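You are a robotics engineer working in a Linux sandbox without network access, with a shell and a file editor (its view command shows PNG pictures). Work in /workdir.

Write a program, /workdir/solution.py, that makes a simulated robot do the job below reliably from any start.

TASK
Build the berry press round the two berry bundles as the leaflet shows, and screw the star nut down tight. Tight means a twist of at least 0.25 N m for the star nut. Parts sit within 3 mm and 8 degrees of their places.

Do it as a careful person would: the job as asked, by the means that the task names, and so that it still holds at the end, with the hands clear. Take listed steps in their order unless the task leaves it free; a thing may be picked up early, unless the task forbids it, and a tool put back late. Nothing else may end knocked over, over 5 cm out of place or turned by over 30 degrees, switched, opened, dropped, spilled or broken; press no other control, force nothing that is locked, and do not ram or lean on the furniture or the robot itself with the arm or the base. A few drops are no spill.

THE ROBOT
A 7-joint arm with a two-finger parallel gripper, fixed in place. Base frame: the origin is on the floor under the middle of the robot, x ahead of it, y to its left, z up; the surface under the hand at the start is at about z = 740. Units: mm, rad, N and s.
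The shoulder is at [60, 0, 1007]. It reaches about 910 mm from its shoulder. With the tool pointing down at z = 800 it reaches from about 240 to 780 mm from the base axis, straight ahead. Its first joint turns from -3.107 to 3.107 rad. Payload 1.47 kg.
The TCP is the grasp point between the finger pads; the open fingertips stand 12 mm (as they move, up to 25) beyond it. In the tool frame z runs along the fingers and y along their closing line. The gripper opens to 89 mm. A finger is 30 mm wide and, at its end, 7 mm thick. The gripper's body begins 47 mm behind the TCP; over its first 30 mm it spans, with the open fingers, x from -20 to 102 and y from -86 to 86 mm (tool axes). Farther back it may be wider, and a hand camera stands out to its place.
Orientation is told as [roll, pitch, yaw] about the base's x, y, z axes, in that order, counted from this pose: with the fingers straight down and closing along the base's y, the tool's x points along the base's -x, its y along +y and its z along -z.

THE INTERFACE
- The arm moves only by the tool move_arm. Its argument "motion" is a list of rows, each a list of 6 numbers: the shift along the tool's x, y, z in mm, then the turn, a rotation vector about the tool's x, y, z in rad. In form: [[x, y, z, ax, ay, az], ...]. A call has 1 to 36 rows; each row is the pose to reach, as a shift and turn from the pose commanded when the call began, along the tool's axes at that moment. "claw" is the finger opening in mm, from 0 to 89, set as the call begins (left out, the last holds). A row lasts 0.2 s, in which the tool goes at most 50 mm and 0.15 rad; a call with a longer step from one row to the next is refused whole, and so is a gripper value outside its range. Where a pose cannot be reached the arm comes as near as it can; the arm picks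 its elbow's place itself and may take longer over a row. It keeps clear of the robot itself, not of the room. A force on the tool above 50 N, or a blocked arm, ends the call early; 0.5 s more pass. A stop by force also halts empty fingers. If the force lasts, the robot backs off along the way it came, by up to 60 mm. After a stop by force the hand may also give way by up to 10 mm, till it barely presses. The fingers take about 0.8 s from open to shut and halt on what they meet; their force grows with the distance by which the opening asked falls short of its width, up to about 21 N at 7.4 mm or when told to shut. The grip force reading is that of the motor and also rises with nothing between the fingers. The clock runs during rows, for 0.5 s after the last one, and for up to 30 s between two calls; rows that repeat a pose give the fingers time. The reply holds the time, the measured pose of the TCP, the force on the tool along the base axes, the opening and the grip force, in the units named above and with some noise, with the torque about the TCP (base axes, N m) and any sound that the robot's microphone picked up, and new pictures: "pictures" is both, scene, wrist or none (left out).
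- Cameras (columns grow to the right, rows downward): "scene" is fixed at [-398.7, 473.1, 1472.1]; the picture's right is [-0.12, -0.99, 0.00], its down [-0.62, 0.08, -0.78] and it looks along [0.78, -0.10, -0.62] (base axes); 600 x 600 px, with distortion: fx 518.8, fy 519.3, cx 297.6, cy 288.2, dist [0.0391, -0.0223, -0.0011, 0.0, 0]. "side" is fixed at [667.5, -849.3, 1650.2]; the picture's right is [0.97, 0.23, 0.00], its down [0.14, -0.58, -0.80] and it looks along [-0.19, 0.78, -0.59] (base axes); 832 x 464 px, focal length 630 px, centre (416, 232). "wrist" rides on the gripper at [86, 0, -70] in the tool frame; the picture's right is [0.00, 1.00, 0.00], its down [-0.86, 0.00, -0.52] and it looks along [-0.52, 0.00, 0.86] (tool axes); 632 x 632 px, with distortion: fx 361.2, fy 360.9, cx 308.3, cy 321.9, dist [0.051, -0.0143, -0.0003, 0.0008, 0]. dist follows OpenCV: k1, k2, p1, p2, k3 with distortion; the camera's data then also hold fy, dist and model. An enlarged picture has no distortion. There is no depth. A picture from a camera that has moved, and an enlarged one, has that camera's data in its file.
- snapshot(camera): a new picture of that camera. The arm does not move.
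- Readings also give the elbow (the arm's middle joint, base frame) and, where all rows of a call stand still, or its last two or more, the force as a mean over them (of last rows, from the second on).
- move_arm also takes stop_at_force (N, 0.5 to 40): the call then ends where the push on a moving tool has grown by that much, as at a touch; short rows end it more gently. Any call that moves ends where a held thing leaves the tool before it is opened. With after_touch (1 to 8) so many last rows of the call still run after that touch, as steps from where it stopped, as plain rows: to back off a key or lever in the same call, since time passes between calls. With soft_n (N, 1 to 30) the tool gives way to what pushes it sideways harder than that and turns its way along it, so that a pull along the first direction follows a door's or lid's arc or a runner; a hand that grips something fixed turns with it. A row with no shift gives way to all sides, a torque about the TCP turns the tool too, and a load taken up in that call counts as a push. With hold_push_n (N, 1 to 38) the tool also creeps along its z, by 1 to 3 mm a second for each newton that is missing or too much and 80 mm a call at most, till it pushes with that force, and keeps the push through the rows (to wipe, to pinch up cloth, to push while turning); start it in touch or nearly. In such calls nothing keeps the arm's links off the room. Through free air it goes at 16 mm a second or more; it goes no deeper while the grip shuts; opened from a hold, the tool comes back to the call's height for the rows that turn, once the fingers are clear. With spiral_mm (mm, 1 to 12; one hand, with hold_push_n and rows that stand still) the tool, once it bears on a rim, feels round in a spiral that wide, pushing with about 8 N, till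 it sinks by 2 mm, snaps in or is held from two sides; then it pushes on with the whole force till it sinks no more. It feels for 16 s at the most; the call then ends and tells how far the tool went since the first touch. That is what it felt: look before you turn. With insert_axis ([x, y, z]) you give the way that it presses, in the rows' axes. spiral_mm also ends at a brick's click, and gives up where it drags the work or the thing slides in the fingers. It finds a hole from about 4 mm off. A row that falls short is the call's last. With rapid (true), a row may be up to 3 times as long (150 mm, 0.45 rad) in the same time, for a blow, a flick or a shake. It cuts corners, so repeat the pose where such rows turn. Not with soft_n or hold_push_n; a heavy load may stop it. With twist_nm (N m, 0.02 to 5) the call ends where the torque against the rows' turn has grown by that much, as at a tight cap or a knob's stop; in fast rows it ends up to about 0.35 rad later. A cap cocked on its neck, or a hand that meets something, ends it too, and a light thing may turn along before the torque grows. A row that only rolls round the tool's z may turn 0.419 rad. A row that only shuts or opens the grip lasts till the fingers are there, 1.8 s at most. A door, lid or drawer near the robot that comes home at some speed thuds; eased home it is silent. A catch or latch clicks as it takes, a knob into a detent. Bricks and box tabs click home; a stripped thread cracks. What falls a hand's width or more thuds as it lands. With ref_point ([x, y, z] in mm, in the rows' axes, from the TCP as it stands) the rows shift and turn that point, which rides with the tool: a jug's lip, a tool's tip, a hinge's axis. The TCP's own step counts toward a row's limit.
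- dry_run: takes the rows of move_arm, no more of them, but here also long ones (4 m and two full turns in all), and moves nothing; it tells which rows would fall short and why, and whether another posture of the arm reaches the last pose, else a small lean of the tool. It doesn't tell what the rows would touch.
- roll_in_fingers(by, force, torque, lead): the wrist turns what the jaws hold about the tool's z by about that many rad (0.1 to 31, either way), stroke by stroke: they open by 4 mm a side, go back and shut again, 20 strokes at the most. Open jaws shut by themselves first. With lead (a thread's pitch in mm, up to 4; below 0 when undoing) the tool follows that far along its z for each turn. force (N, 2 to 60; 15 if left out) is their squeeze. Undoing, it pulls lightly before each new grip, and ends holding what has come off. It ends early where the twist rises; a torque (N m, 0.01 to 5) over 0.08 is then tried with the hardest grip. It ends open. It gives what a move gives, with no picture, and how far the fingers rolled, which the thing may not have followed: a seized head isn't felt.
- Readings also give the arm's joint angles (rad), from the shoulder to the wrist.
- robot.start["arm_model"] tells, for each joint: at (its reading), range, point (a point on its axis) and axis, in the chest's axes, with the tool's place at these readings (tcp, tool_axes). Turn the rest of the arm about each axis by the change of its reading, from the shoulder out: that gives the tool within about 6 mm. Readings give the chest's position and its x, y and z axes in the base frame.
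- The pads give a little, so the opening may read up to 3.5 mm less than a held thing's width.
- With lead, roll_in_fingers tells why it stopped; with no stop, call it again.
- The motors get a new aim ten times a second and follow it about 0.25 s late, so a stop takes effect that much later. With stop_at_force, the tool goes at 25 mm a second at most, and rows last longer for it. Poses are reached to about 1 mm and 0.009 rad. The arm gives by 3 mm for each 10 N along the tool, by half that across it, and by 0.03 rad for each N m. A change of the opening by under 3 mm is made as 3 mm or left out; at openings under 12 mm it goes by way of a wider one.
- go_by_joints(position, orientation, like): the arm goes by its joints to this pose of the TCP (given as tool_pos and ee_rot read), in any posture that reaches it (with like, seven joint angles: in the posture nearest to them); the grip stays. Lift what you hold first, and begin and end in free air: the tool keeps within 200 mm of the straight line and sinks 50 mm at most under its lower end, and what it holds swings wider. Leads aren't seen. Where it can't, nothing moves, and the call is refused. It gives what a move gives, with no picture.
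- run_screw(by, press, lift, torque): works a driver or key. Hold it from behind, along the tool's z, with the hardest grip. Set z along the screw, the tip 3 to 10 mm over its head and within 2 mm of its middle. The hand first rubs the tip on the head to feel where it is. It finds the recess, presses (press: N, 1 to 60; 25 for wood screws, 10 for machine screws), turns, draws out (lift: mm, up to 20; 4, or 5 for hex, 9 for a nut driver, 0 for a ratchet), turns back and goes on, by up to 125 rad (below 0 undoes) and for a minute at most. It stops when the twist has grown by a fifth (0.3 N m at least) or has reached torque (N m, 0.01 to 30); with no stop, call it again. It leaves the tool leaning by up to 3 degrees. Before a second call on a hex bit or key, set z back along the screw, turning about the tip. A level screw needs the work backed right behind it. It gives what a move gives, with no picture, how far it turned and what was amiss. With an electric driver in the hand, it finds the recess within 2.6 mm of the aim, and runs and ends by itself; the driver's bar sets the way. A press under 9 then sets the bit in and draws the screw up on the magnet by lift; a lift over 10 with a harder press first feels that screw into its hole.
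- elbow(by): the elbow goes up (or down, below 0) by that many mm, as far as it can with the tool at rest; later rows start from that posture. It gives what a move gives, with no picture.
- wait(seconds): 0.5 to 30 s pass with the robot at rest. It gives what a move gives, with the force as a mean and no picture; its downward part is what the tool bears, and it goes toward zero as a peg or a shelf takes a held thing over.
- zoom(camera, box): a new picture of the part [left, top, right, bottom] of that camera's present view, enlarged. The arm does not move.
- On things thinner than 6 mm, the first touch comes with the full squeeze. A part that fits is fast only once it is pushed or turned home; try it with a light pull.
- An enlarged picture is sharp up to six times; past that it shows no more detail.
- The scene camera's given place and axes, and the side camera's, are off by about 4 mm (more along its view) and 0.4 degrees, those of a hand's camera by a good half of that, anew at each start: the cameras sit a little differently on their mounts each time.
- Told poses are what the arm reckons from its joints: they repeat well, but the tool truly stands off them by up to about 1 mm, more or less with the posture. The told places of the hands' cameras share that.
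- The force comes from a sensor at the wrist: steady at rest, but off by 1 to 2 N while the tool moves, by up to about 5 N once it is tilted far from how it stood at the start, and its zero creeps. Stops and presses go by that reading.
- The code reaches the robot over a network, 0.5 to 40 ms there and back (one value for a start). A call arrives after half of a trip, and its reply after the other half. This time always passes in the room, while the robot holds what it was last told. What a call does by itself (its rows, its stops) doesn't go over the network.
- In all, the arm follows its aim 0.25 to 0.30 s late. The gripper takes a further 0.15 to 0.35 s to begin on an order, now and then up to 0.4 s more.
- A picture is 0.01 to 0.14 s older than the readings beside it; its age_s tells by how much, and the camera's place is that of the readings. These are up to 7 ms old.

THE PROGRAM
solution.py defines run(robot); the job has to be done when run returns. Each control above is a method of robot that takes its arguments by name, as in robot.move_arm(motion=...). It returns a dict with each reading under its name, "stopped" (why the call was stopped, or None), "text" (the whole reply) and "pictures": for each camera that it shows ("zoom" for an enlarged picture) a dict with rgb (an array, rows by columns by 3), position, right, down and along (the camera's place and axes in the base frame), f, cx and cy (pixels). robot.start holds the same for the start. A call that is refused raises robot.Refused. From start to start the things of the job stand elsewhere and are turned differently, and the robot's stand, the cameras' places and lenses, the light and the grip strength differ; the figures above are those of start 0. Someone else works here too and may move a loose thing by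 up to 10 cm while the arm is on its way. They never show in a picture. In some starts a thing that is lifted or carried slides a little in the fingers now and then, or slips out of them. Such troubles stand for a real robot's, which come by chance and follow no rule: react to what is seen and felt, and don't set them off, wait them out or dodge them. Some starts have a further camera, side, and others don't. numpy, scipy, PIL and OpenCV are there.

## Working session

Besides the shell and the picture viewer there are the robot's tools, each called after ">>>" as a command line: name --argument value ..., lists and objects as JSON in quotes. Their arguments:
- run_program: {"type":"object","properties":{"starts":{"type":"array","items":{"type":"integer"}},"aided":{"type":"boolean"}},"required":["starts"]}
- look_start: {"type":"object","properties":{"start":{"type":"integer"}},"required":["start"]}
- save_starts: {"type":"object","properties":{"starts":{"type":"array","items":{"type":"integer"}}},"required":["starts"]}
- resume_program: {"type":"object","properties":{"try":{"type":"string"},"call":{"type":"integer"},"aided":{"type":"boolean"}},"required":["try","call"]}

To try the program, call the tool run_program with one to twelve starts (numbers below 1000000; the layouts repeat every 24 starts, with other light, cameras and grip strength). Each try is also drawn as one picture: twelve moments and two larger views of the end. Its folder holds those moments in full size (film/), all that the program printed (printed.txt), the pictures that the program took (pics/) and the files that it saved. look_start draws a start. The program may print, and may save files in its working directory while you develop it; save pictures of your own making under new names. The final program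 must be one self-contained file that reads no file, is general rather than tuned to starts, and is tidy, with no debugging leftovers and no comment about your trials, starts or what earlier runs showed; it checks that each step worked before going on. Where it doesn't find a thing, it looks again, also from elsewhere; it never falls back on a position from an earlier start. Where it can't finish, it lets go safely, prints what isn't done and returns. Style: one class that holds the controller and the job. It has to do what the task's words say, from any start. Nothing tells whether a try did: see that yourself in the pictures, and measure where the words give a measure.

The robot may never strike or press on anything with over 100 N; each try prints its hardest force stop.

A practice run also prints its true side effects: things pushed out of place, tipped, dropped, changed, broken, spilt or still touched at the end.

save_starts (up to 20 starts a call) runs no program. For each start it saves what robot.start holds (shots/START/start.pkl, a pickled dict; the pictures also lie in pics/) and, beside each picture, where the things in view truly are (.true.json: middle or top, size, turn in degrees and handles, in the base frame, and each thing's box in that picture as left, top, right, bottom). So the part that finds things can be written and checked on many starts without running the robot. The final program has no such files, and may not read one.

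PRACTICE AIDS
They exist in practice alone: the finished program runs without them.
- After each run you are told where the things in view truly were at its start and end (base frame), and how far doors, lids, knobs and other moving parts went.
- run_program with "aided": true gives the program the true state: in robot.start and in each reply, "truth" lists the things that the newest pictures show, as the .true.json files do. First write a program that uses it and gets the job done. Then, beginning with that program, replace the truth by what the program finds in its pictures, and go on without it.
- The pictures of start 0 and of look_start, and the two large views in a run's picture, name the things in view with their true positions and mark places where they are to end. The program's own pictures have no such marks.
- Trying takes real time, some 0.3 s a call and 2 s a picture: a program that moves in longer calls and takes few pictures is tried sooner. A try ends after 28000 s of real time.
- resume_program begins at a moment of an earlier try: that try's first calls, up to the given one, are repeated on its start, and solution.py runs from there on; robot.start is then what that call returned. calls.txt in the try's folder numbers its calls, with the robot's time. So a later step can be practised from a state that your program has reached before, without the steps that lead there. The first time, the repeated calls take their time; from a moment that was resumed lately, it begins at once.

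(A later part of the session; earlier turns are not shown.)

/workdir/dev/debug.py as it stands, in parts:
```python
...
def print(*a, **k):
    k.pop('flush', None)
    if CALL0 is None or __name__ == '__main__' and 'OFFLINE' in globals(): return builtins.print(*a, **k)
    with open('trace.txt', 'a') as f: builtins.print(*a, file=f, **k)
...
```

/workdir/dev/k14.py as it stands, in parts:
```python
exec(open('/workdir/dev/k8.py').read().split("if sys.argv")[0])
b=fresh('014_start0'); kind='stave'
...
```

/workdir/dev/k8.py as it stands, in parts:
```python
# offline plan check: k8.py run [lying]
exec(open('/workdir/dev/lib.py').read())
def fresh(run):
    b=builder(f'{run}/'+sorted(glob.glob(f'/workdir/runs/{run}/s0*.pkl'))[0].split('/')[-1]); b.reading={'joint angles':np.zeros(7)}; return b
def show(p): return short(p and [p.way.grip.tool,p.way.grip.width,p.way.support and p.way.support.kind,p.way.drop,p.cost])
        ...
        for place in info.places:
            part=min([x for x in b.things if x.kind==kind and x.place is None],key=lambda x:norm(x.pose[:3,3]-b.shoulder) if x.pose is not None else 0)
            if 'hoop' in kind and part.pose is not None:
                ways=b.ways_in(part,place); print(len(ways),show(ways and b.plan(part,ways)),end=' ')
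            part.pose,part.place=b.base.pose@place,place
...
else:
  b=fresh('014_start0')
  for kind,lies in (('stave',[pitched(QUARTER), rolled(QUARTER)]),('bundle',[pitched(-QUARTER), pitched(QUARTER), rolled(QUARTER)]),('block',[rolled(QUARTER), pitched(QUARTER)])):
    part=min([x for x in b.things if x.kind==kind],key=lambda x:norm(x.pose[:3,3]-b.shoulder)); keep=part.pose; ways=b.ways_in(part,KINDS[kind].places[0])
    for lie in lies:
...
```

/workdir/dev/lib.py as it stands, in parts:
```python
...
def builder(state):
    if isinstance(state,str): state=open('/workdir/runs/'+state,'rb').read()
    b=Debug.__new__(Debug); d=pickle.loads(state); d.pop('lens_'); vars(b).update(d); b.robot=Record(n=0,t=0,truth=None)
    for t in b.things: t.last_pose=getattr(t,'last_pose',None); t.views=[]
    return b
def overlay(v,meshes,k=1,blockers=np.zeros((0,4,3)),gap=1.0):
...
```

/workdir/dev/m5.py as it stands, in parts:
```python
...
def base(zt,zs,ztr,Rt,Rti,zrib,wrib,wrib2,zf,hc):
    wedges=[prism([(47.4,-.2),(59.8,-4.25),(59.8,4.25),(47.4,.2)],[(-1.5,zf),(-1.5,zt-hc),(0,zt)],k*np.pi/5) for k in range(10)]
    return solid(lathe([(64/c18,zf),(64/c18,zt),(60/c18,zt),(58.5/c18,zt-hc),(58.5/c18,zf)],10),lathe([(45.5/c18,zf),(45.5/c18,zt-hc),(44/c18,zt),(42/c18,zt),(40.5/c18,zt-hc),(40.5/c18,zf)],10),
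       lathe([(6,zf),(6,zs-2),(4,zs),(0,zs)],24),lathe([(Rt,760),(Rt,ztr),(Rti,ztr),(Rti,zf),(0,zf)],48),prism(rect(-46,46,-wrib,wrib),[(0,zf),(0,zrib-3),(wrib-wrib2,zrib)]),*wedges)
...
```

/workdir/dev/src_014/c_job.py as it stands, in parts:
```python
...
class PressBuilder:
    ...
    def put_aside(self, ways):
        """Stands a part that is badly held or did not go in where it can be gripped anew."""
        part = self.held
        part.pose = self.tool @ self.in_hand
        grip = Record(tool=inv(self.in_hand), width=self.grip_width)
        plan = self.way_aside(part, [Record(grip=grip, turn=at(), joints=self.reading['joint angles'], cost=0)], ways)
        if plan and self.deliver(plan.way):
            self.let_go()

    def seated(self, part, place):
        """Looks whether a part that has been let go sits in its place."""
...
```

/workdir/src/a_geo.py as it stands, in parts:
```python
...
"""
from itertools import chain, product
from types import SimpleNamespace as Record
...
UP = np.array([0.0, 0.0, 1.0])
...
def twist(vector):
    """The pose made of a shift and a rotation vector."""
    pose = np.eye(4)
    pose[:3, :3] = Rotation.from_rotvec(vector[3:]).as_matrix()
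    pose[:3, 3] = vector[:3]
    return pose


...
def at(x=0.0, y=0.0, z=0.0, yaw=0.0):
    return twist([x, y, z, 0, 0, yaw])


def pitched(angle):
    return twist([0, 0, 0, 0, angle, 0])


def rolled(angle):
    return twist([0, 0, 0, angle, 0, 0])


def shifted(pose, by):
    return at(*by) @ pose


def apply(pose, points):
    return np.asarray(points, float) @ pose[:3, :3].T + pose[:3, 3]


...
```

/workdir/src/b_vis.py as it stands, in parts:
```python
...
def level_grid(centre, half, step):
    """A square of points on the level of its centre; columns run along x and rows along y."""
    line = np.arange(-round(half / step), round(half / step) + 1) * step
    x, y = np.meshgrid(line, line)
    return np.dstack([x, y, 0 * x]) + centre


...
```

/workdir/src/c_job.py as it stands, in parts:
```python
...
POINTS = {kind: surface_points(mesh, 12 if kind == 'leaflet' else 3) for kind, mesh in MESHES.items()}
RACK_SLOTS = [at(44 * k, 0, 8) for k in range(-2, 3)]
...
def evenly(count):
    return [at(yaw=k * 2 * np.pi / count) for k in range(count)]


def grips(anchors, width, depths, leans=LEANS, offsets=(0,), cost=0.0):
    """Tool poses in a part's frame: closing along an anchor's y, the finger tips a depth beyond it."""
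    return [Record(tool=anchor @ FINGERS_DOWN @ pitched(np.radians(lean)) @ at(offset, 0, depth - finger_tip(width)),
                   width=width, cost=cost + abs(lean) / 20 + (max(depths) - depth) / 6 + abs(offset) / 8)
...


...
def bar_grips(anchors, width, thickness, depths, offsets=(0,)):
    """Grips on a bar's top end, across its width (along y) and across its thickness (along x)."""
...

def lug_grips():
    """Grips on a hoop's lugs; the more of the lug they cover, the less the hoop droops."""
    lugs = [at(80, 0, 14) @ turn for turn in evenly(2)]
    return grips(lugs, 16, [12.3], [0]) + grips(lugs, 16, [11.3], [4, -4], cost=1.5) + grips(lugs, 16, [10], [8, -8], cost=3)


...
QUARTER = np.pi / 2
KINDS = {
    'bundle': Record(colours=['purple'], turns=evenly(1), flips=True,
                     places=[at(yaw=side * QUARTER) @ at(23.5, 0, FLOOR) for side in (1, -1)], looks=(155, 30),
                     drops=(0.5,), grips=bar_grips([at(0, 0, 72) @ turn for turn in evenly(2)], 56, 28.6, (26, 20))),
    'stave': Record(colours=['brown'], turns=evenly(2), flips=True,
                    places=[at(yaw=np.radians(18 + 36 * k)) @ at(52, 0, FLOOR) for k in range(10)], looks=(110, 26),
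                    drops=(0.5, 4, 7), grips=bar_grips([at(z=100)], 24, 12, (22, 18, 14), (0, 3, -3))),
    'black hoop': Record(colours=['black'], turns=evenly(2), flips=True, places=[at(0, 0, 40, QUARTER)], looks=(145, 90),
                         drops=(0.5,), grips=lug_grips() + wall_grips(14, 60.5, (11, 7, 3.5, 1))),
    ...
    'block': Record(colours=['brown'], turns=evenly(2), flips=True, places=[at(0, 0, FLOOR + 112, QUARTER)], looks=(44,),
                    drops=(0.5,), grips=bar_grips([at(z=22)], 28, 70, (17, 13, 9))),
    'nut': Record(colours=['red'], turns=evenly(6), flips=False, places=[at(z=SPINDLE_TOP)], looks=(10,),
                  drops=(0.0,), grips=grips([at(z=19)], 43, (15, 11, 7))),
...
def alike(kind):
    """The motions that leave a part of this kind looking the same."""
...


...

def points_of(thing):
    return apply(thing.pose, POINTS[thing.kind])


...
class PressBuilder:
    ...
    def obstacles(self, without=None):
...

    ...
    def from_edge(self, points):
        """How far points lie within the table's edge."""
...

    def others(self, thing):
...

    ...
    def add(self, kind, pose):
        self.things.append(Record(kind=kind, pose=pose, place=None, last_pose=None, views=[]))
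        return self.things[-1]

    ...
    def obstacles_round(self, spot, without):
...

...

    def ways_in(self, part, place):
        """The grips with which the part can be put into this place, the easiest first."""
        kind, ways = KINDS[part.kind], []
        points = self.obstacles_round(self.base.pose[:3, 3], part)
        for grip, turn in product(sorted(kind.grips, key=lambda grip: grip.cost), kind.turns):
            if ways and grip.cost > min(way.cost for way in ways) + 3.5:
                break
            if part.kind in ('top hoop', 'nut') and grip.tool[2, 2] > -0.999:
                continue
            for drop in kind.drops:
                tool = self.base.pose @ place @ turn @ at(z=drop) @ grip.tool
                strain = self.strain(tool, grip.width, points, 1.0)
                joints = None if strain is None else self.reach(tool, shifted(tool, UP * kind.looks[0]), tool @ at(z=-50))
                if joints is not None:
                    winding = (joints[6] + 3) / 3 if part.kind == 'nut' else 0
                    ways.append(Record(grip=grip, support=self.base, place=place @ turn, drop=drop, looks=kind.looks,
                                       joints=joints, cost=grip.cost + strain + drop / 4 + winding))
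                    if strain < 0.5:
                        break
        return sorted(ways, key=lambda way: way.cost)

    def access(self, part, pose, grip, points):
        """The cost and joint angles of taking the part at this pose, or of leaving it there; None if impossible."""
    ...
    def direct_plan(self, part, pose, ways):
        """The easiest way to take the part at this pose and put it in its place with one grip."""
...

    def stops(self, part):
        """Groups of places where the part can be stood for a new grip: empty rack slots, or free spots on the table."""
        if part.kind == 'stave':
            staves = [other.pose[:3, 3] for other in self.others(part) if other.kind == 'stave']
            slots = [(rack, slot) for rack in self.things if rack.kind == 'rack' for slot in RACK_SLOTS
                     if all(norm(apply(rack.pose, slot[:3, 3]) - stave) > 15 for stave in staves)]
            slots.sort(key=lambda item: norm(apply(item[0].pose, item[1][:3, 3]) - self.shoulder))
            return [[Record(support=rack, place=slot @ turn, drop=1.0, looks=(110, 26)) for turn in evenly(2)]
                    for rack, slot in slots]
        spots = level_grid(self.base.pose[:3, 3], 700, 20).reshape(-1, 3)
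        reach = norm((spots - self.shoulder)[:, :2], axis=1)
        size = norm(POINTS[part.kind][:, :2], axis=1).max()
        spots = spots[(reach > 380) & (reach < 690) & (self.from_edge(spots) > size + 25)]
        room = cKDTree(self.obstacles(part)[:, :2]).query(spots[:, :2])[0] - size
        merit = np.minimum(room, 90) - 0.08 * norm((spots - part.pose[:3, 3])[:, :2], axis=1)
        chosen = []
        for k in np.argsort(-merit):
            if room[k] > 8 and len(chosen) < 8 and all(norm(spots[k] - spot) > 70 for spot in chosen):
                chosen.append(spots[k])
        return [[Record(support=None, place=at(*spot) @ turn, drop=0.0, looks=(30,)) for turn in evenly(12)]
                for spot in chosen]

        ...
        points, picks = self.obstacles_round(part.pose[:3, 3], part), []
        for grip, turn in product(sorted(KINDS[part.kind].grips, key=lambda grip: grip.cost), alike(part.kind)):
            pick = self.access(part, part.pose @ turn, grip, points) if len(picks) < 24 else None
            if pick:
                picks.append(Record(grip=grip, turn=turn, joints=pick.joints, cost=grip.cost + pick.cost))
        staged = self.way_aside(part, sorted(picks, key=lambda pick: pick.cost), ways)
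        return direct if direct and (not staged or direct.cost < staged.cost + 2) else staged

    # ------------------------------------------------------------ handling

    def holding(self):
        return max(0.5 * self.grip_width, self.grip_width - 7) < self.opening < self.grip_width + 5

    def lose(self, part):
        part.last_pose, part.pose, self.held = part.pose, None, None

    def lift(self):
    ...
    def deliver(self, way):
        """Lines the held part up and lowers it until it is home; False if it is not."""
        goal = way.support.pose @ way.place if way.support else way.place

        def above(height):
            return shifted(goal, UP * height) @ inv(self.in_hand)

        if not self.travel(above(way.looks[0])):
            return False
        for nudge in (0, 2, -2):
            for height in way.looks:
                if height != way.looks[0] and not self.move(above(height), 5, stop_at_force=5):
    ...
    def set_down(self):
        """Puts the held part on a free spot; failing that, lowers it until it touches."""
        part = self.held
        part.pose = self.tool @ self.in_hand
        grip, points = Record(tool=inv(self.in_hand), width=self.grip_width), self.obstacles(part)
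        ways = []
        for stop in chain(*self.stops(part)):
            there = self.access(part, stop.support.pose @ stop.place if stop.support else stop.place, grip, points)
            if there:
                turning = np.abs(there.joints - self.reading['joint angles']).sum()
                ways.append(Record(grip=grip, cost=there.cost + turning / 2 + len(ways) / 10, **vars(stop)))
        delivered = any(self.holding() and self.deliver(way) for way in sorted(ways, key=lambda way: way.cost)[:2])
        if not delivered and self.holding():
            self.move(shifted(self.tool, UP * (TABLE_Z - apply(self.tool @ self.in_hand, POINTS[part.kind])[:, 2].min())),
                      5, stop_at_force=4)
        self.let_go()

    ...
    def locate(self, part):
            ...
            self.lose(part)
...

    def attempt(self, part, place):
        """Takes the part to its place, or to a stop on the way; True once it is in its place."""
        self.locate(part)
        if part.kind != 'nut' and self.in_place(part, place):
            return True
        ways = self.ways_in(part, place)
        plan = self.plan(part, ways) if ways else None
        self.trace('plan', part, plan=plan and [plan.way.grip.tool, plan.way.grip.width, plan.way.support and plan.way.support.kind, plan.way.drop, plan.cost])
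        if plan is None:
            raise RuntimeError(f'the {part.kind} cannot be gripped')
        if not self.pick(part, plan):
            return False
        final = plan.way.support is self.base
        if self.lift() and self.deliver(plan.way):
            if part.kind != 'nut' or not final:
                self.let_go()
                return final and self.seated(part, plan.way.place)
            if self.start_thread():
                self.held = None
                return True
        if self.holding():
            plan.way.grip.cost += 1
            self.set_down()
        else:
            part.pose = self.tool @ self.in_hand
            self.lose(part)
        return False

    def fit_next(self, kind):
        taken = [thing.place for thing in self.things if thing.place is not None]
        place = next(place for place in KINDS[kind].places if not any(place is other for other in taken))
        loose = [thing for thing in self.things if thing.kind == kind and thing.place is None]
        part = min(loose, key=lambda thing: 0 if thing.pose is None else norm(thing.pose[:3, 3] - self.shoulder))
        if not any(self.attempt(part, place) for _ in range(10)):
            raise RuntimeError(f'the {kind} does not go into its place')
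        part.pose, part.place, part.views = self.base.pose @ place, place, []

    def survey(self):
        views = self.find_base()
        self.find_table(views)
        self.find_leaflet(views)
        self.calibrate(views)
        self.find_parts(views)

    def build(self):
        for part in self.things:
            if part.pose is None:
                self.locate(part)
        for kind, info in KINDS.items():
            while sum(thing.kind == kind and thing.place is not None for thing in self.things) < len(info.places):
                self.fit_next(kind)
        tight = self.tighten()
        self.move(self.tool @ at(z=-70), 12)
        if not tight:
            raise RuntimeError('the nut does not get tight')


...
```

```bash
cd /workdir && python - <<'EOF'
p='src/c_job.py'; s=open(p).read()
def swap(a,b,new):
    global s
    i=s.index(a); j=s.index(b,i); s=s[:i]+new+s[j:]
s=s.replace('''def lug_grips():''','''def waist_grips(size):
    """Grips across the middle of a bar that lies on one of its long sides."""
    result = []
    for turn, height, width in zip(evenly(4), size[:2] * 2, size[1::-1] * 2):
        anchor = at(z=size[2] / 2) @ turn @ pitched(np.pi / 2) @ at(z=height / 2)
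        for lean in (0, 16, 30):
            depth = min(height - 2.5 - 16 * np.sin(np.radians(lean)), 0.5 * height + 6)
            result += grips([anchor @ half for half in evenly(2)], width, [depth], {lean, -lean}, cost=5)
    return result


def lug_grips():''')
s=s.replace("drops=(0.5,), grips=bar_grips([at(0, 0, 72) @ turn for turn in evenly(2)], 56, 28.6, (26, 20))),",
 "drops=(0.5,), grips=bar_grips([at(z=72) @ turn for turn in evenly(2)], 56, 28.6, (26, 20))\n                     + waist_grips((28.6, 56, 72))),")
s=s.replace("drops=(0.5, 4, 7), grips=bar_grips([at(z=100)], 24, 12, (22, 18, 14), (0, 3, -3))),",
 "drops=(0.5, 4, 7), grips=bar_grips([at(z=100)], 24, 12, (22, 18, 14), (0, 3, -3))\n                    + waist_grips((12, 24, 100))),")
s=s.replace("drops=(0.5,), grips=bar_grips([at(z=22)], 28, 70, (17, 13, 9))),",
 "drops=(0.5,), grips=bar_grips([at(z=22)], 28, 70, (17, 13, 9))\n                    + [grip for side in (1, -1) for grip in grips([at(0, 14 * side, 22, QUARTER)], 70, [11], [45 * side], cost=2)]),")
s=s.replace('''def points_of(thing):''','''def nearest_lie(pose):
    """The turn that lays a part flat on the side that is most nearly down at this pose."""
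    axis = np.abs(pose[2, :3]).argmax()
    if axis == 2:
        return rolled(0 if pose[2, 2] > 0 else np.pi)
    return twist(np.r_[0, 0, 0, np.cross(np.eye(3)[axis], UP) * np.sign(pose[2, axis]) * QUARTER])


def points_of(thing):''')
s=s.replace('''    def ways_in(self, part, place):
        """The grips with which the part can be put into this place, the easiest first."""''','''    def ways_in(self, part, place, slack):
        """The grips with which the part can be put into this place, the easiest first, up to a slack in cost."""''')
s=s.replace("min(way.cost for way in ways) + 3.5:","min(way.cost for way in ways) + slack:")
swap("    def stops(self","    # ------------------------------------------------------------ handling",'''    def table_stops(self, part, lie):
        """Groups of places, a free spot on the table each, where the part can be put down lying in this way."""
        points = apply(lie, POINTS[part.kind])
        lie = shifted(lie, -np.r_[(points.min(0) + points.max(0))[:2] / 2, points[:, 2].min()])
        size = norm(apply(lie, POINTS[part.kind])[:, :2], axis=1).max()
        spots = level_grid(self.base.pose[:3, 3], 700, 20).reshape(-1, 3)
        reach = norm((spots - self.shoulder)[:, :2], axis=1)
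        spots = spots[(reach > 380) & (reach < 690) & (self.from_edge(spots) > size + 25)]
        room = cKDTree(self.obstacles(part)[:, :2]).query(spots[:, :2])[0] - size
        merit = np.minimum(room, 90) - 0.08 * norm((spots - part.pose[:3, 3])[:, :2], axis=1)
        chosen = []
        for k in np.argsort(-merit):
            if room[k] > 8 and len(chosen) < 8 and all(norm(spots[k] - spot) > 70 for spot in chosen):
                chosen.append(spots[k])
        return [[Record(support=None, place=at(*spot) @ turn @ lie, drop=0.0, looks=(30,)) for turn in evenly(12)]
                for spot in chosen]

    def stops(self, part):
        """Groups of places where the part can be stood upright for a new grip; for a stave, the empty rack slots."""
        if part.kind != 'stave':
            return self.table_stops(part, at())
        staves = [other.pose[:3, 3] for other in self.others(part) if other.kind == 'stave']
        slots = [(rack, slot) for rack in self.things if rack.kind == 'rack' for slot in RACK_SLOTS
                 if all(norm(apply(rack.pose, slot[:3, 3]) - stave) > 15 for stave in staves)]
        slots.sort(key=lambda item: norm(apply(item[0].pose, item[1][:3, 3]) - self.shoulder))
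        return [[Record(support=rack, place=slot @ turn, drop=1.0, looks=(110, 26)) for turn in evenly(2)]
                for rack, slot in slots]

    def picks(self, part, pose):
        """The easiest grips that can take the part at this pose."""
        points, picks = self.obstacles_round(pose[:3, 3], part), []
        for grip, turn in product(sorted(KINDS[part.kind].grips, key=lambda grip: grip.cost), alike(part.kind)):
            pick = self.access(part, pose @ turn, grip, points) if len(picks) < 40 else None
            if pick:
                picks.append(Record(grip=grip, turn=turn, joints=pick.joints, cost=grip.cost + pick.cost))
        return sorted(picks, key=lambda pick: pick.cost)

    def ways_aside(self, part, picks, group):
        """For each stop of a group, the easiest of these picks that can leave the part there; the easiest first."""
        plans = []
        for stop in group:
            points = self.obstacles_round(pose_of(stop)[:3, 3], part)
            for pick in picks:
                there = self.access(part, pose_of(stop), pick.grip, points)
                if there:
                    cost = pick.cost + there.cost + np.abs(there.joints - pick.joints)[4:].sum() / 4
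                    plans.append(Record(turn=pick.turn, way=Record(grip=pick.grip, **vars(stop)), cost=cost))
                    break
        return sorted(plans, key=lambda plan: plan.cost)

    def staged_plan(self, part, pose, ways):
        """The easiest way to take the part at this pose to a stop from which one more grip puts it in its place."""
        picks = self.picks(part, pose)
        for group in self.stops(part) if picks else []:
            plans = []
            for plan in self.ways_aside(part, picks, group):
                onward = self.direct_plan(part, pose_of(plan.way), ways[:40])
                if onward:
                    plan.cost += onward.cost
                    plans.append(plan)
            if plans:
                return min(plans, key=lambda plan: plan.cost)
        return None

    def plan(self, part, place):
        """How to grip the part and where to take it: to its place, to a stop on the way, or to a freer spot."""
        ways = self.ways_in(part, place, 3.5)
        if not ways:
            return None
        direct = self.direct_plan(part, part.pose, ways)
        if direct and direct.cost < ways[0].cost + 3.5:
            return direct
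        staged = self.staged_plan(part, part.pose, ways)
        if direct or staged:
            return direct if direct and (not staged or direct.cost < staged.cost + 2) else staged
        picks = self.picks(part, part.pose)
        for group in self.table_stops(part, nearest_lie(part.pose))[:4] if picks else []:
            for plan in self.ways_aside(part, picks, group):
                if self.staged_plan(part, pose_of(plan.way), ways):
                    return plan
        return self.direct_plan(part, part.pose, self.ways_in(part, place, np.inf))

''')
s=s.replace('''def points_of(thing):''','''def pose_of(way):
    """Where a way or a stop leaves its part."""
    return way.support.pose @ way.place if way.support else way.place


def points_of(thing):''')
s=s.replace("        goal = way.support.pose @ way.place if way.support else way.place\n","        goal = pose_of(way)\n")
swap("        grip, points = Record(tool=inv(self.in_hand)","        if not delivered",'''        grip = Record(tool=inv(self.in_hand), width=self.grip_width)
        hold = [Record(grip=grip, turn=at(), joints=np.array(self.reading['joint angles']), cost=0)]
        groups = self.stops(part) + self.table_stops(part, nearest_lie(part.pose))
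        options = filter(None, (self.ways_aside(part, hold, group) for group in groups))
        delivered = any(self.holding() and self.deliver(plans[0].way) for plans in islice(options, 2))
''')
s=s.replace("""        ways = self.ways_in(part, place)
        plan = self.plan(part, ways) if ways else None
""","""        plan = self.plan(part, place)
""")
s=s.replace("""        if plan is None:
            raise RuntimeError(f'the {part.kind} cannot be gripped')
        if not self.pick(part, plan):""","""        if plan is None and part.put_off:
            raise RuntimeError(f'the {part.kind} cannot be gripped')
        part.put_off = plan is None
        if part.put_off or not self.pick(part, plan):""")
s=s.replace("last_pose=None, views=[])","last_pose=None, views=[], put_off=False)")
swap("        part = min(loose, key=lambda thing: 0 if","    def survey(",'''        for _ in range(12):
            for part in self.things:
                if part.pose is None:
                    self.locate(part)
            part = min(loose, key=lambda part: (part.put_off, abs(part.pose[2, 2]) < 0.9, norm(part.pose[:3, 3] - self.shoulder)))
            if self.attempt(part, place):
                part.pose, part.place, part.views = self.base.pose @ place, place, []
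                return
        raise RuntimeError(f'the {kind} does not go into its place')

''')
s=s.replace("""        for part in self.things:
            if part.pose is None:
                self.locate(part)
        for kind, info""","        for kind, info")
open(p,'w').write(s)
p='src/a_geo.py'; s=open(p).read(); s=s.replace("import chain, product","import islice, product"); open(p,'w').write(s)
p='dev/lib.py'; s=open(p).read(); s=s.replace("t.views=[]\n","t.views=[]; t.put_off=getattr(t,'put_off',False)\n"); open(p,'w').write(s)
p='dev/k8.py'; s=open(p).read()
s=s.replace("ways=b.ways_in(part,place); print(len(ways),show(ways and b.plan(part,ways)),end=' ')","print(show(b.plan(part,place)),end=' ')")
s=s.replace("; ways=b.ways_in(part,KINDS[kind].places[0])","").replace("b.plan(part,ways)","b.plan(part,KINDS[kind].places[9 if kind=='stave' else 0])")
s=s.replace("  b=fresh('014_start0')\n","  b=fresh('014_start0')\n  for t,pl in zip([t for t in b.things if t.kind=='stave'][1:],KINDS['stave'].places): t.pose,t.place=b.base.pose@pl,pl\n").replace("if x.kind==kind],key","if x.kind==kind and x.place is None],key")
open(p,'w').write(s)
EOF
python dev/k8.py hoops | cut -c1-100; python dev/k8.py lying; head -9 runs/014_start7/trace.txt | tail -4 | cut -c1-140
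```

```text
0 [<80 0 27 y-0 t0> 16 base 0.50 4.80] [<-29 47 32 y32 t0> 15.80 base 8.10 5.84] 
1 [<80 0 27 y-0 t0> 16 base 0.50 4.96] [<-29 47 32 y-148 t0> 15.80 base 8.10 5.85] 
2 [<80 0 27 y-0 t0> 16 base 0.50 4.78] [<-29 47 32 y32 t0> 15.80 base 8.10 5.94] 
3 [<80 0 27 y-0 t0> 16 base 0.50 4.80] [<-29 47 32 y32 t0> 15.80 base 8.10 5.94] 
4 [<45 41 28 y132 t0> 4.89 None 0.00 8.20] [<-29 47 32 y-148 t0> 15.80 base 8.10 5.91] 
5 [<80 0 27 y-0 t0> 16 base 0.50 5.06] [<47 30 33 y132 t30> 15.80 None 0.00 9.90] 
6 [<80 0 27 y-0 t0> 16 base 0.50 4.83] [<-29 47 32 y-148 t0> 15.80 base 8.10 5.93] 
7 [<-29 47 32 y32 t0> 15.80 base 8.10 5.80] 
8 [<80 0 27 y-0 t0> 16 base 0.50 4.78] [<-29 47 32 y32 t0> 15.80 base 8.10 5.94] 
9 [<80 0 27 y-0 t0> 16 base 0.50 4.77] [<-29 47 32 y32 t0> 15.80 base 8.10 5.95] 
10 [<80 0 27 y-0 t0> 16 base 0.50 4.83] [<-29 47 32 y-148 t0> 15.80 base 8.10 5.87] 
11 [<45 41 28 y132 t0> 4.89 None 0.00 6.59] [<-29 47 32 y-148 t0> 15.80 base 8.10 5.75] 
stave [<-26 0 84 y180 t45> 24 rack 1.00 10.76] 11; stave [<-26 0 79 y180 t55> 24 rack 1.00 11.47] 7; stave [<-26 0 84 y180 t45> 24 rack 1.00 10.98] 7; 
stave [<-0 -20 79 y-90 t55> 12 rack 1.00 11.54] 7; stave [<-0 -20 84 y-90 t45> 12 rack 1.00 10.78] 7; stave [<-0 -20 84 y-90 t45> 12 rack 1.00 11.00] 7; 
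bundle None 1; bundle None 1; bundle None 1; 
bundle None 1; bundle None 1; bundle None 1; 
bundle None 1; bundle None 1; bundle None 1; 
block [<0 13 11 y-90 t55> 70 None 0.00 6.45] 7; block [<0 19 27 y-90 t45> 70 None 0.00 8.24] 3; block [<0 13 3 y-90 t55> 70 None 0.00 7.49] 16; 
block [<-5 0 28 y180 t38> 28 base 0.50 2.36] 2; block [<-6 0 27 y180 t55> 28 base 0.50 3.06] 2; block [<-5 0 28 y180 t38> 28 base 0.50 2.37] 2; 
#14 t24 found nut score=1.61 all=[1.61] <328 223 740 y12 t0>
#14 t24 found black hoop score=0.08 all=[0.06 0.02 0.08 0.07] <1199 347 740 y78 t0> | err [773.33 -216.59 0.00] yaw -65 tilt 0
mount [-0.6 0.1 0.4 | -0.0 0.0 -0.0] base [480.83 339.41 740.18] 44.83535209689026
== #14 bundle cpu 13
```

```bash
cd /workdir && ls && ls dev src runs | head -100 && wc -l src/*.py && cat src/a_geo.py
```

```text
dev
pics
runs
shots
solution.py
src
start0
dev:
base.py
build.py
c1.py
cal0.pkl
cal9.pkl
cal9b.pkl
debug.py
e1.py
ev.py
geo.py
k1.py
k10.py
k11.py
k12.py
k13.py
k14.py
k2.py
k3.py
k4.py
k5.py
k6.py
k7.py
k8.py
k9.py
kin.py
lib.py
m1.py
m2.py
m3.py
m4.py
m5.py
m6.py
m7.py
m_a.png
m_all.py
m_b.png
m_nut.py
m_survey.py
m_x1.py
mont.py
mount0.pkl
showlog.py
src_014
t.png
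t2.png
tile.py
vis.py

runs:
003_start0
004_start0
005_start0
006_start0
007_start0
008_start0
009_start0
009_start15
009_start2
009_start5
009_start7
009_start9
010_start0
010_start1
011_start0
012_start0
013_start1
013_start2
013_start3
014_start0
014_start1
014_start10
014_start11
014_start2
014_start3
014_start4
014_start5
014_start6
014_start7
014_start8
014_start9

src:
a_geo.py
b_vis.py
c_job.py
  200 src/a_geo.py
  220 src/b_vis.py
 1023 src/c_job.py
 1443 total
"""Builds the berry press in the leaflet's order and screws the star nut tight.

The hand camera finds the parts by colour and outline and measures them by fitting their shapes to the
edges in its pictures. Grips and routes are chosen by checking a model of the hand against those shapes.
Units are mm, rad and N. A pose is a 4 x 4 matrix; a part's origin is the middle of its underside.
"""
from itertools import islice, product
from types import SimpleNamespace as Record

import cv2
import numpy as np
from numpy.linalg import inv, norm
from scipy.optimize import least_squares
from scipy.spatial import cKDTree
from scipy.spatial.transform import Rotation

UP = np.array([0.0, 0.0, 1.0])
FINGERS_DOWN = np.diag([-1.0, 1.0, -1.0, 1.0])


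# ---------------------------------------------------------------- poses

def twist(vector):
    """The pose made of a shift and a rotation vector."""
    pose = np.eye(4)
    pose[:3, :3] = Rotation.from_rotvec(vector[3:]).as_matrix()
    pose[:3, 3] = vector[:3]
    return pose


def untwist(pose):
    return np.r_[pose[:3, 3], Rotation.from_matrix(pose[:3, :3]).as_rotvec()]


def at(x=0.0, y=0.0, z=0.0, yaw=0.0):
    return twist([x, y, z, 0, 0, yaw])


def pitched(angle):
    return twist([0, 0, 0, 0, angle, 0])


def rolled(angle):
    return twist([0, 0, 0, angle, 0, 0])


def shifted(pose, by):
    return at(*by) @ pose


def apply(pose, points):
    return np.asarray(points, float) @ pose[:3, :3].T + pose[:3, 3]


def yaw_of(pose):
    return np.arctan2(pose[1, 0], pose[0, 0])


def wrapped(angle):
    return (angle + np.pi) % (2 * np.pi) - np.pi


def unit(vectors):
    return vectors / (norm(vectors, axis=-1, keepdims=True) + 1e-12)


# ---------------------------------------------------------------- shapes

def lathe(profile, sides=40, centre=(0, 0)):
    """Rings of a body of revolution; the profile (radius, height) runs up its outside."""
    angles = np.arange(sides) * 2 * np.pi / sides
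    return np.array([np.c_[centre[0] + r * np.cos(angles), centre[1] + r * np.sin(angles), np.full(sides, z)]
                     for r, z in profile])


def prism(outline, profile, yaw=0.0):
    """Rings of a closed prism over a counter-clockwise outline; the profile holds (inset, height)."""
    outline = np.array(outline, float)
    inward = unit(np.roll(outline, -1, 0) - outline) @ [[0, 1], [-1, 0]]
    mitre = inward + np.roll(inward, 1, 0)
    mitre /= (mitre * inward).sum(1)[:, None]
    rings = [np.c_[outline + inset * mitre, np.full(len(outline), z)] for inset, z in profile]
    caps = [np.tile(ring.mean(0), (len(outline), 1)) for ring in (rings[0], rings[-1])]
    return apply(at(yaw=yaw), [caps[0], *rings, caps[1]])


def rectangle(x0, x1, y0, y1):
    return [(x0, y0), (x1, y0), (x1, y1), (x0, y1)]


def mirrored(half):
    """A counter-clockwise outline from its half at positive y."""
    return half + [(x, -y) for x, y in half[::-1]]


def box(x0, x1, y0, y1, z0, z1, yaw=0.0):
    return prism(rectangle(x0, x1, y0, y1), [(0, z0), (0, z1)], yaw)


def solid(*bodies, smooth=False):
    """A mesh: faces as three corners and a normal, edges as two ends and the normals on either side."""
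    faces, edges = [], []
    for a in bodies:
        b = np.roll(a, -1, 1)
        normal = unit(np.cross(b[1:] - a[:-1], a[1:] - b[:-1]))
        faces += [np.stack([a[:-1], b[:-1], b[1:], normal], 2), np.stack([a[:-1], b[1:], a[1:], normal], 2)]
        edges += [np.stack([a[1:-1], b[1:-1], normal[:-1], normal[1:]], 2),
                  np.stack([a[:-1], a[1:], normal, np.roll(normal, 1, 1)], 2)]
    faces, edges = (np.concatenate([block.reshape(-1, 4, 3) for block in blocks]) for blocks in (faces, edges))
    area = norm(np.cross(faces[:, 1] - faces[:, 0], faces[:, 2] - faces[:, 0]), axis=1)
    edges = edges[norm(edges[:, 1] - edges[:, 0], axis=1) > 0.2]
    creases = ((edges[:, 2] * edges[:, 3]).sum(1) < 0.86) & (not smooth)
    return Record(faces=faces[area > 1e-6], edges=edges, creases=creases)


def moved(mesh, pose):
    faces, edges = mesh.faces @ pose[:3, :3].T, mesh.edges @ pose[:3, :3].T
    faces[:, :3] += pose[:3, 3]
    edges[:, :2] += pose[:3, 3]
    return Record(faces=faces, edges=edges, creases=mesh.creases)


def surface_points(mesh, gap):
    """Points on the mesh, about a gap apart, its corners among them."""
    points = [mesh.faces[:, :3].reshape(-1, 3)]
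    for a, b, c, _ in mesh.faces:
        count = int(max(norm(b - a), norm(c - a), norm(c - b)) / gap) + 1
        u, v = np.nonzero(np.add.outer(np.arange(count + 1), np.arange(count + 1)) <= count)
        points.append(a + (np.outer(u, b - a) + np.outer(v, c - a)) / count)
    points = np.concatenate(points)
    return points[np.unique(np.round(points / gap), axis=0, return_index=True)[1]]


def base_mesh():
    def decagon(profile):
        return lathe([(apothem / np.cos(np.pi / 10), z) for apothem, z in profile], 10)

    tray = lathe([(87, 17), (87, 33.5), (84, 33.5), (84, 22), (0, 22)], 48)
    outer = decagon([(64, 22), (64, 40), (60, 40), (58.5, 37), (58.5, 22)])
    inner = decagon([(45.5, 22), (45.5, 37), (44, 40), (42, 40), (40.5, 37), (40.5, 22)])
    wedges = [prism(mirrored([(59.8, 4.25), (47.4, 0.2)]), [(-1.5, 22), (-1.5, 37), (0, 40)], k * np.pi / 5)
              for k in range(10)]
    rib = prism(rectangle(-46, 46, -6.5, 6.5), [(0, 22), (0, 31.5), (3.5, 34.5)])
    spindle = lathe([(6, 22), (6, 166), (4, 168), (0, 168)], 24)
    feet = [box(70, 104, -13, 13, 0, 4, k * 2 * np.pi / 3) for k in range(3)]
    spout = prism(mirrored([(107, 9), (86, 15)]), [(0, 18), (0, 24)], np.pi)
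    return solid(tray, outer, inner, rib, spindle, spout, *wedges, *feet)


def hoop_mesh(profile):
    return solid(lathe(profile, 56), box(63, 84, -7.7, 7.7, 0, 14), box(-84, -63, -7.7, 7.7, 0, 14))


def nut_mesh():
    lobes = [lathe([(0, 0), (4.3, 0), (5.5, 1.2), (5.5, 15.8), (4.3, 17), (0, 17)], 12, 18.4 * at(yaw=k * np.pi / 3)[:2, 0])
             for k in range(6)]
    return solid(lathe([(6.3, 0), (18, 0), (18, 18), (17, 19), (6.3, 19), (6.3, 0)], 30), *lobes)


def bundle_mesh():
    outline = np.array(mirrored([(14.1, 4.7), (12.8, 11.6), (9.7, 19.8), (2, 27.1), (-7.7, 27.5), (-13.2, 23.7), (-14.4, 8.7)]))

    def ring(scale, z):
        return np.c_[(outline - [1.5, 0]) * scale + [1.5, 0], np.full(len(outline), z)]

    half = [(0, 0), (0.81, 0), (1, 5.3), (1, 18.8), (0.93, 24), (1, 29.2)]
    body = np.array([ring(scale, z) for scale, z in half + [(scale, 72 - z) for scale, z in half[::-1]]])
    ties = [prism(ring(0.955, 0)[:, :2], [(-np.sin(a), z - np.cos(a)) for a in np.linspace(0, np.pi, 5)]) for z in (24, 48)]
    return solid(body, *ties, smooth=True)


MESHES = {
    'base': base_mesh(),
    'leaflet': solid(apply(rolled(np.pi / 2), prism([(0, 0), (145, 0), (145, 263)], [(0, -209), (0, 209)]))),
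    'rack': solid(box(-105, 105, -24, 24, 0, 26)),
    'bundle': bundle_mesh(),
    'stave': solid(prism(rectangle(-6, 6, -12, 12), [(2.5, 0), (0, 4), (0, 96), (2.5, 100)])),
    'black hoop': hoop_mesh([(60.5, 0), (63.5, 0), (63.5, 14), (60.5, 14), (60.5, 0)]),
    'top hoop': hoop_mesh([(60.5, 0), (63.5, 0), (63.5, 17), (50, 17), (50, 14), (60.5, 14), (60.5, 0)]),
    'plate': solid(lathe([(6.7, 0), (43.5, 0), (43.5, 13.2), (42.7, 14), (17, 14), (17, 39.2), (16.2, 40), (6.7, 40),
                          (6.7, 0)])),
    'block': solid(box(-35, 35, -14, 14, 0, 22), lathe([(6.52, 22), (6.52, 22.02), (6.5, 22.02)], 20)),
    'nut': nut_mesh(),
}


def finger_tip(opening):
    """How far the finger tips stand beyond the TCP."""
    return np.sqrt(55 ** 2 - (opening / 2 - 9) ** 2) - 29.9


def hand_boxes(opening):
    """The hand as boxes (x0, x1, y0, y1, z0, z1) in the tool frame; the two finger pads come first."""
    half, tip = opening / 2, finger_tip(opening)
    finger = [(16, 0, 7, 40, 0), (9, 7, 13, 46, 8), (14, -4, 10, 62, 40), (7, 13, 20, 70, 40), (7, 20, 27, 75, 46),
              (7, 27, 37, 85, 53), (7, 37, 47, 95, 58)]
    boxes = [(-x, x, *sorted((side * (half + y0), side * (half + y1))), tip - back, tip - front)
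             for x, y0, y1, back, front in finger for side in (1, -1)]
    return np.array(boxes + [(-20, 28, -51, 51, -80, -47), (-39, 37, -51, 51, -150, -80), (-56, -32, -17, 17, -119, -82),
                             (76, 108, -14, 14, -100, -64), (35, 80, -14, 14, -128, -92), (-48, 48, -48, 48, -300, -150)])
```

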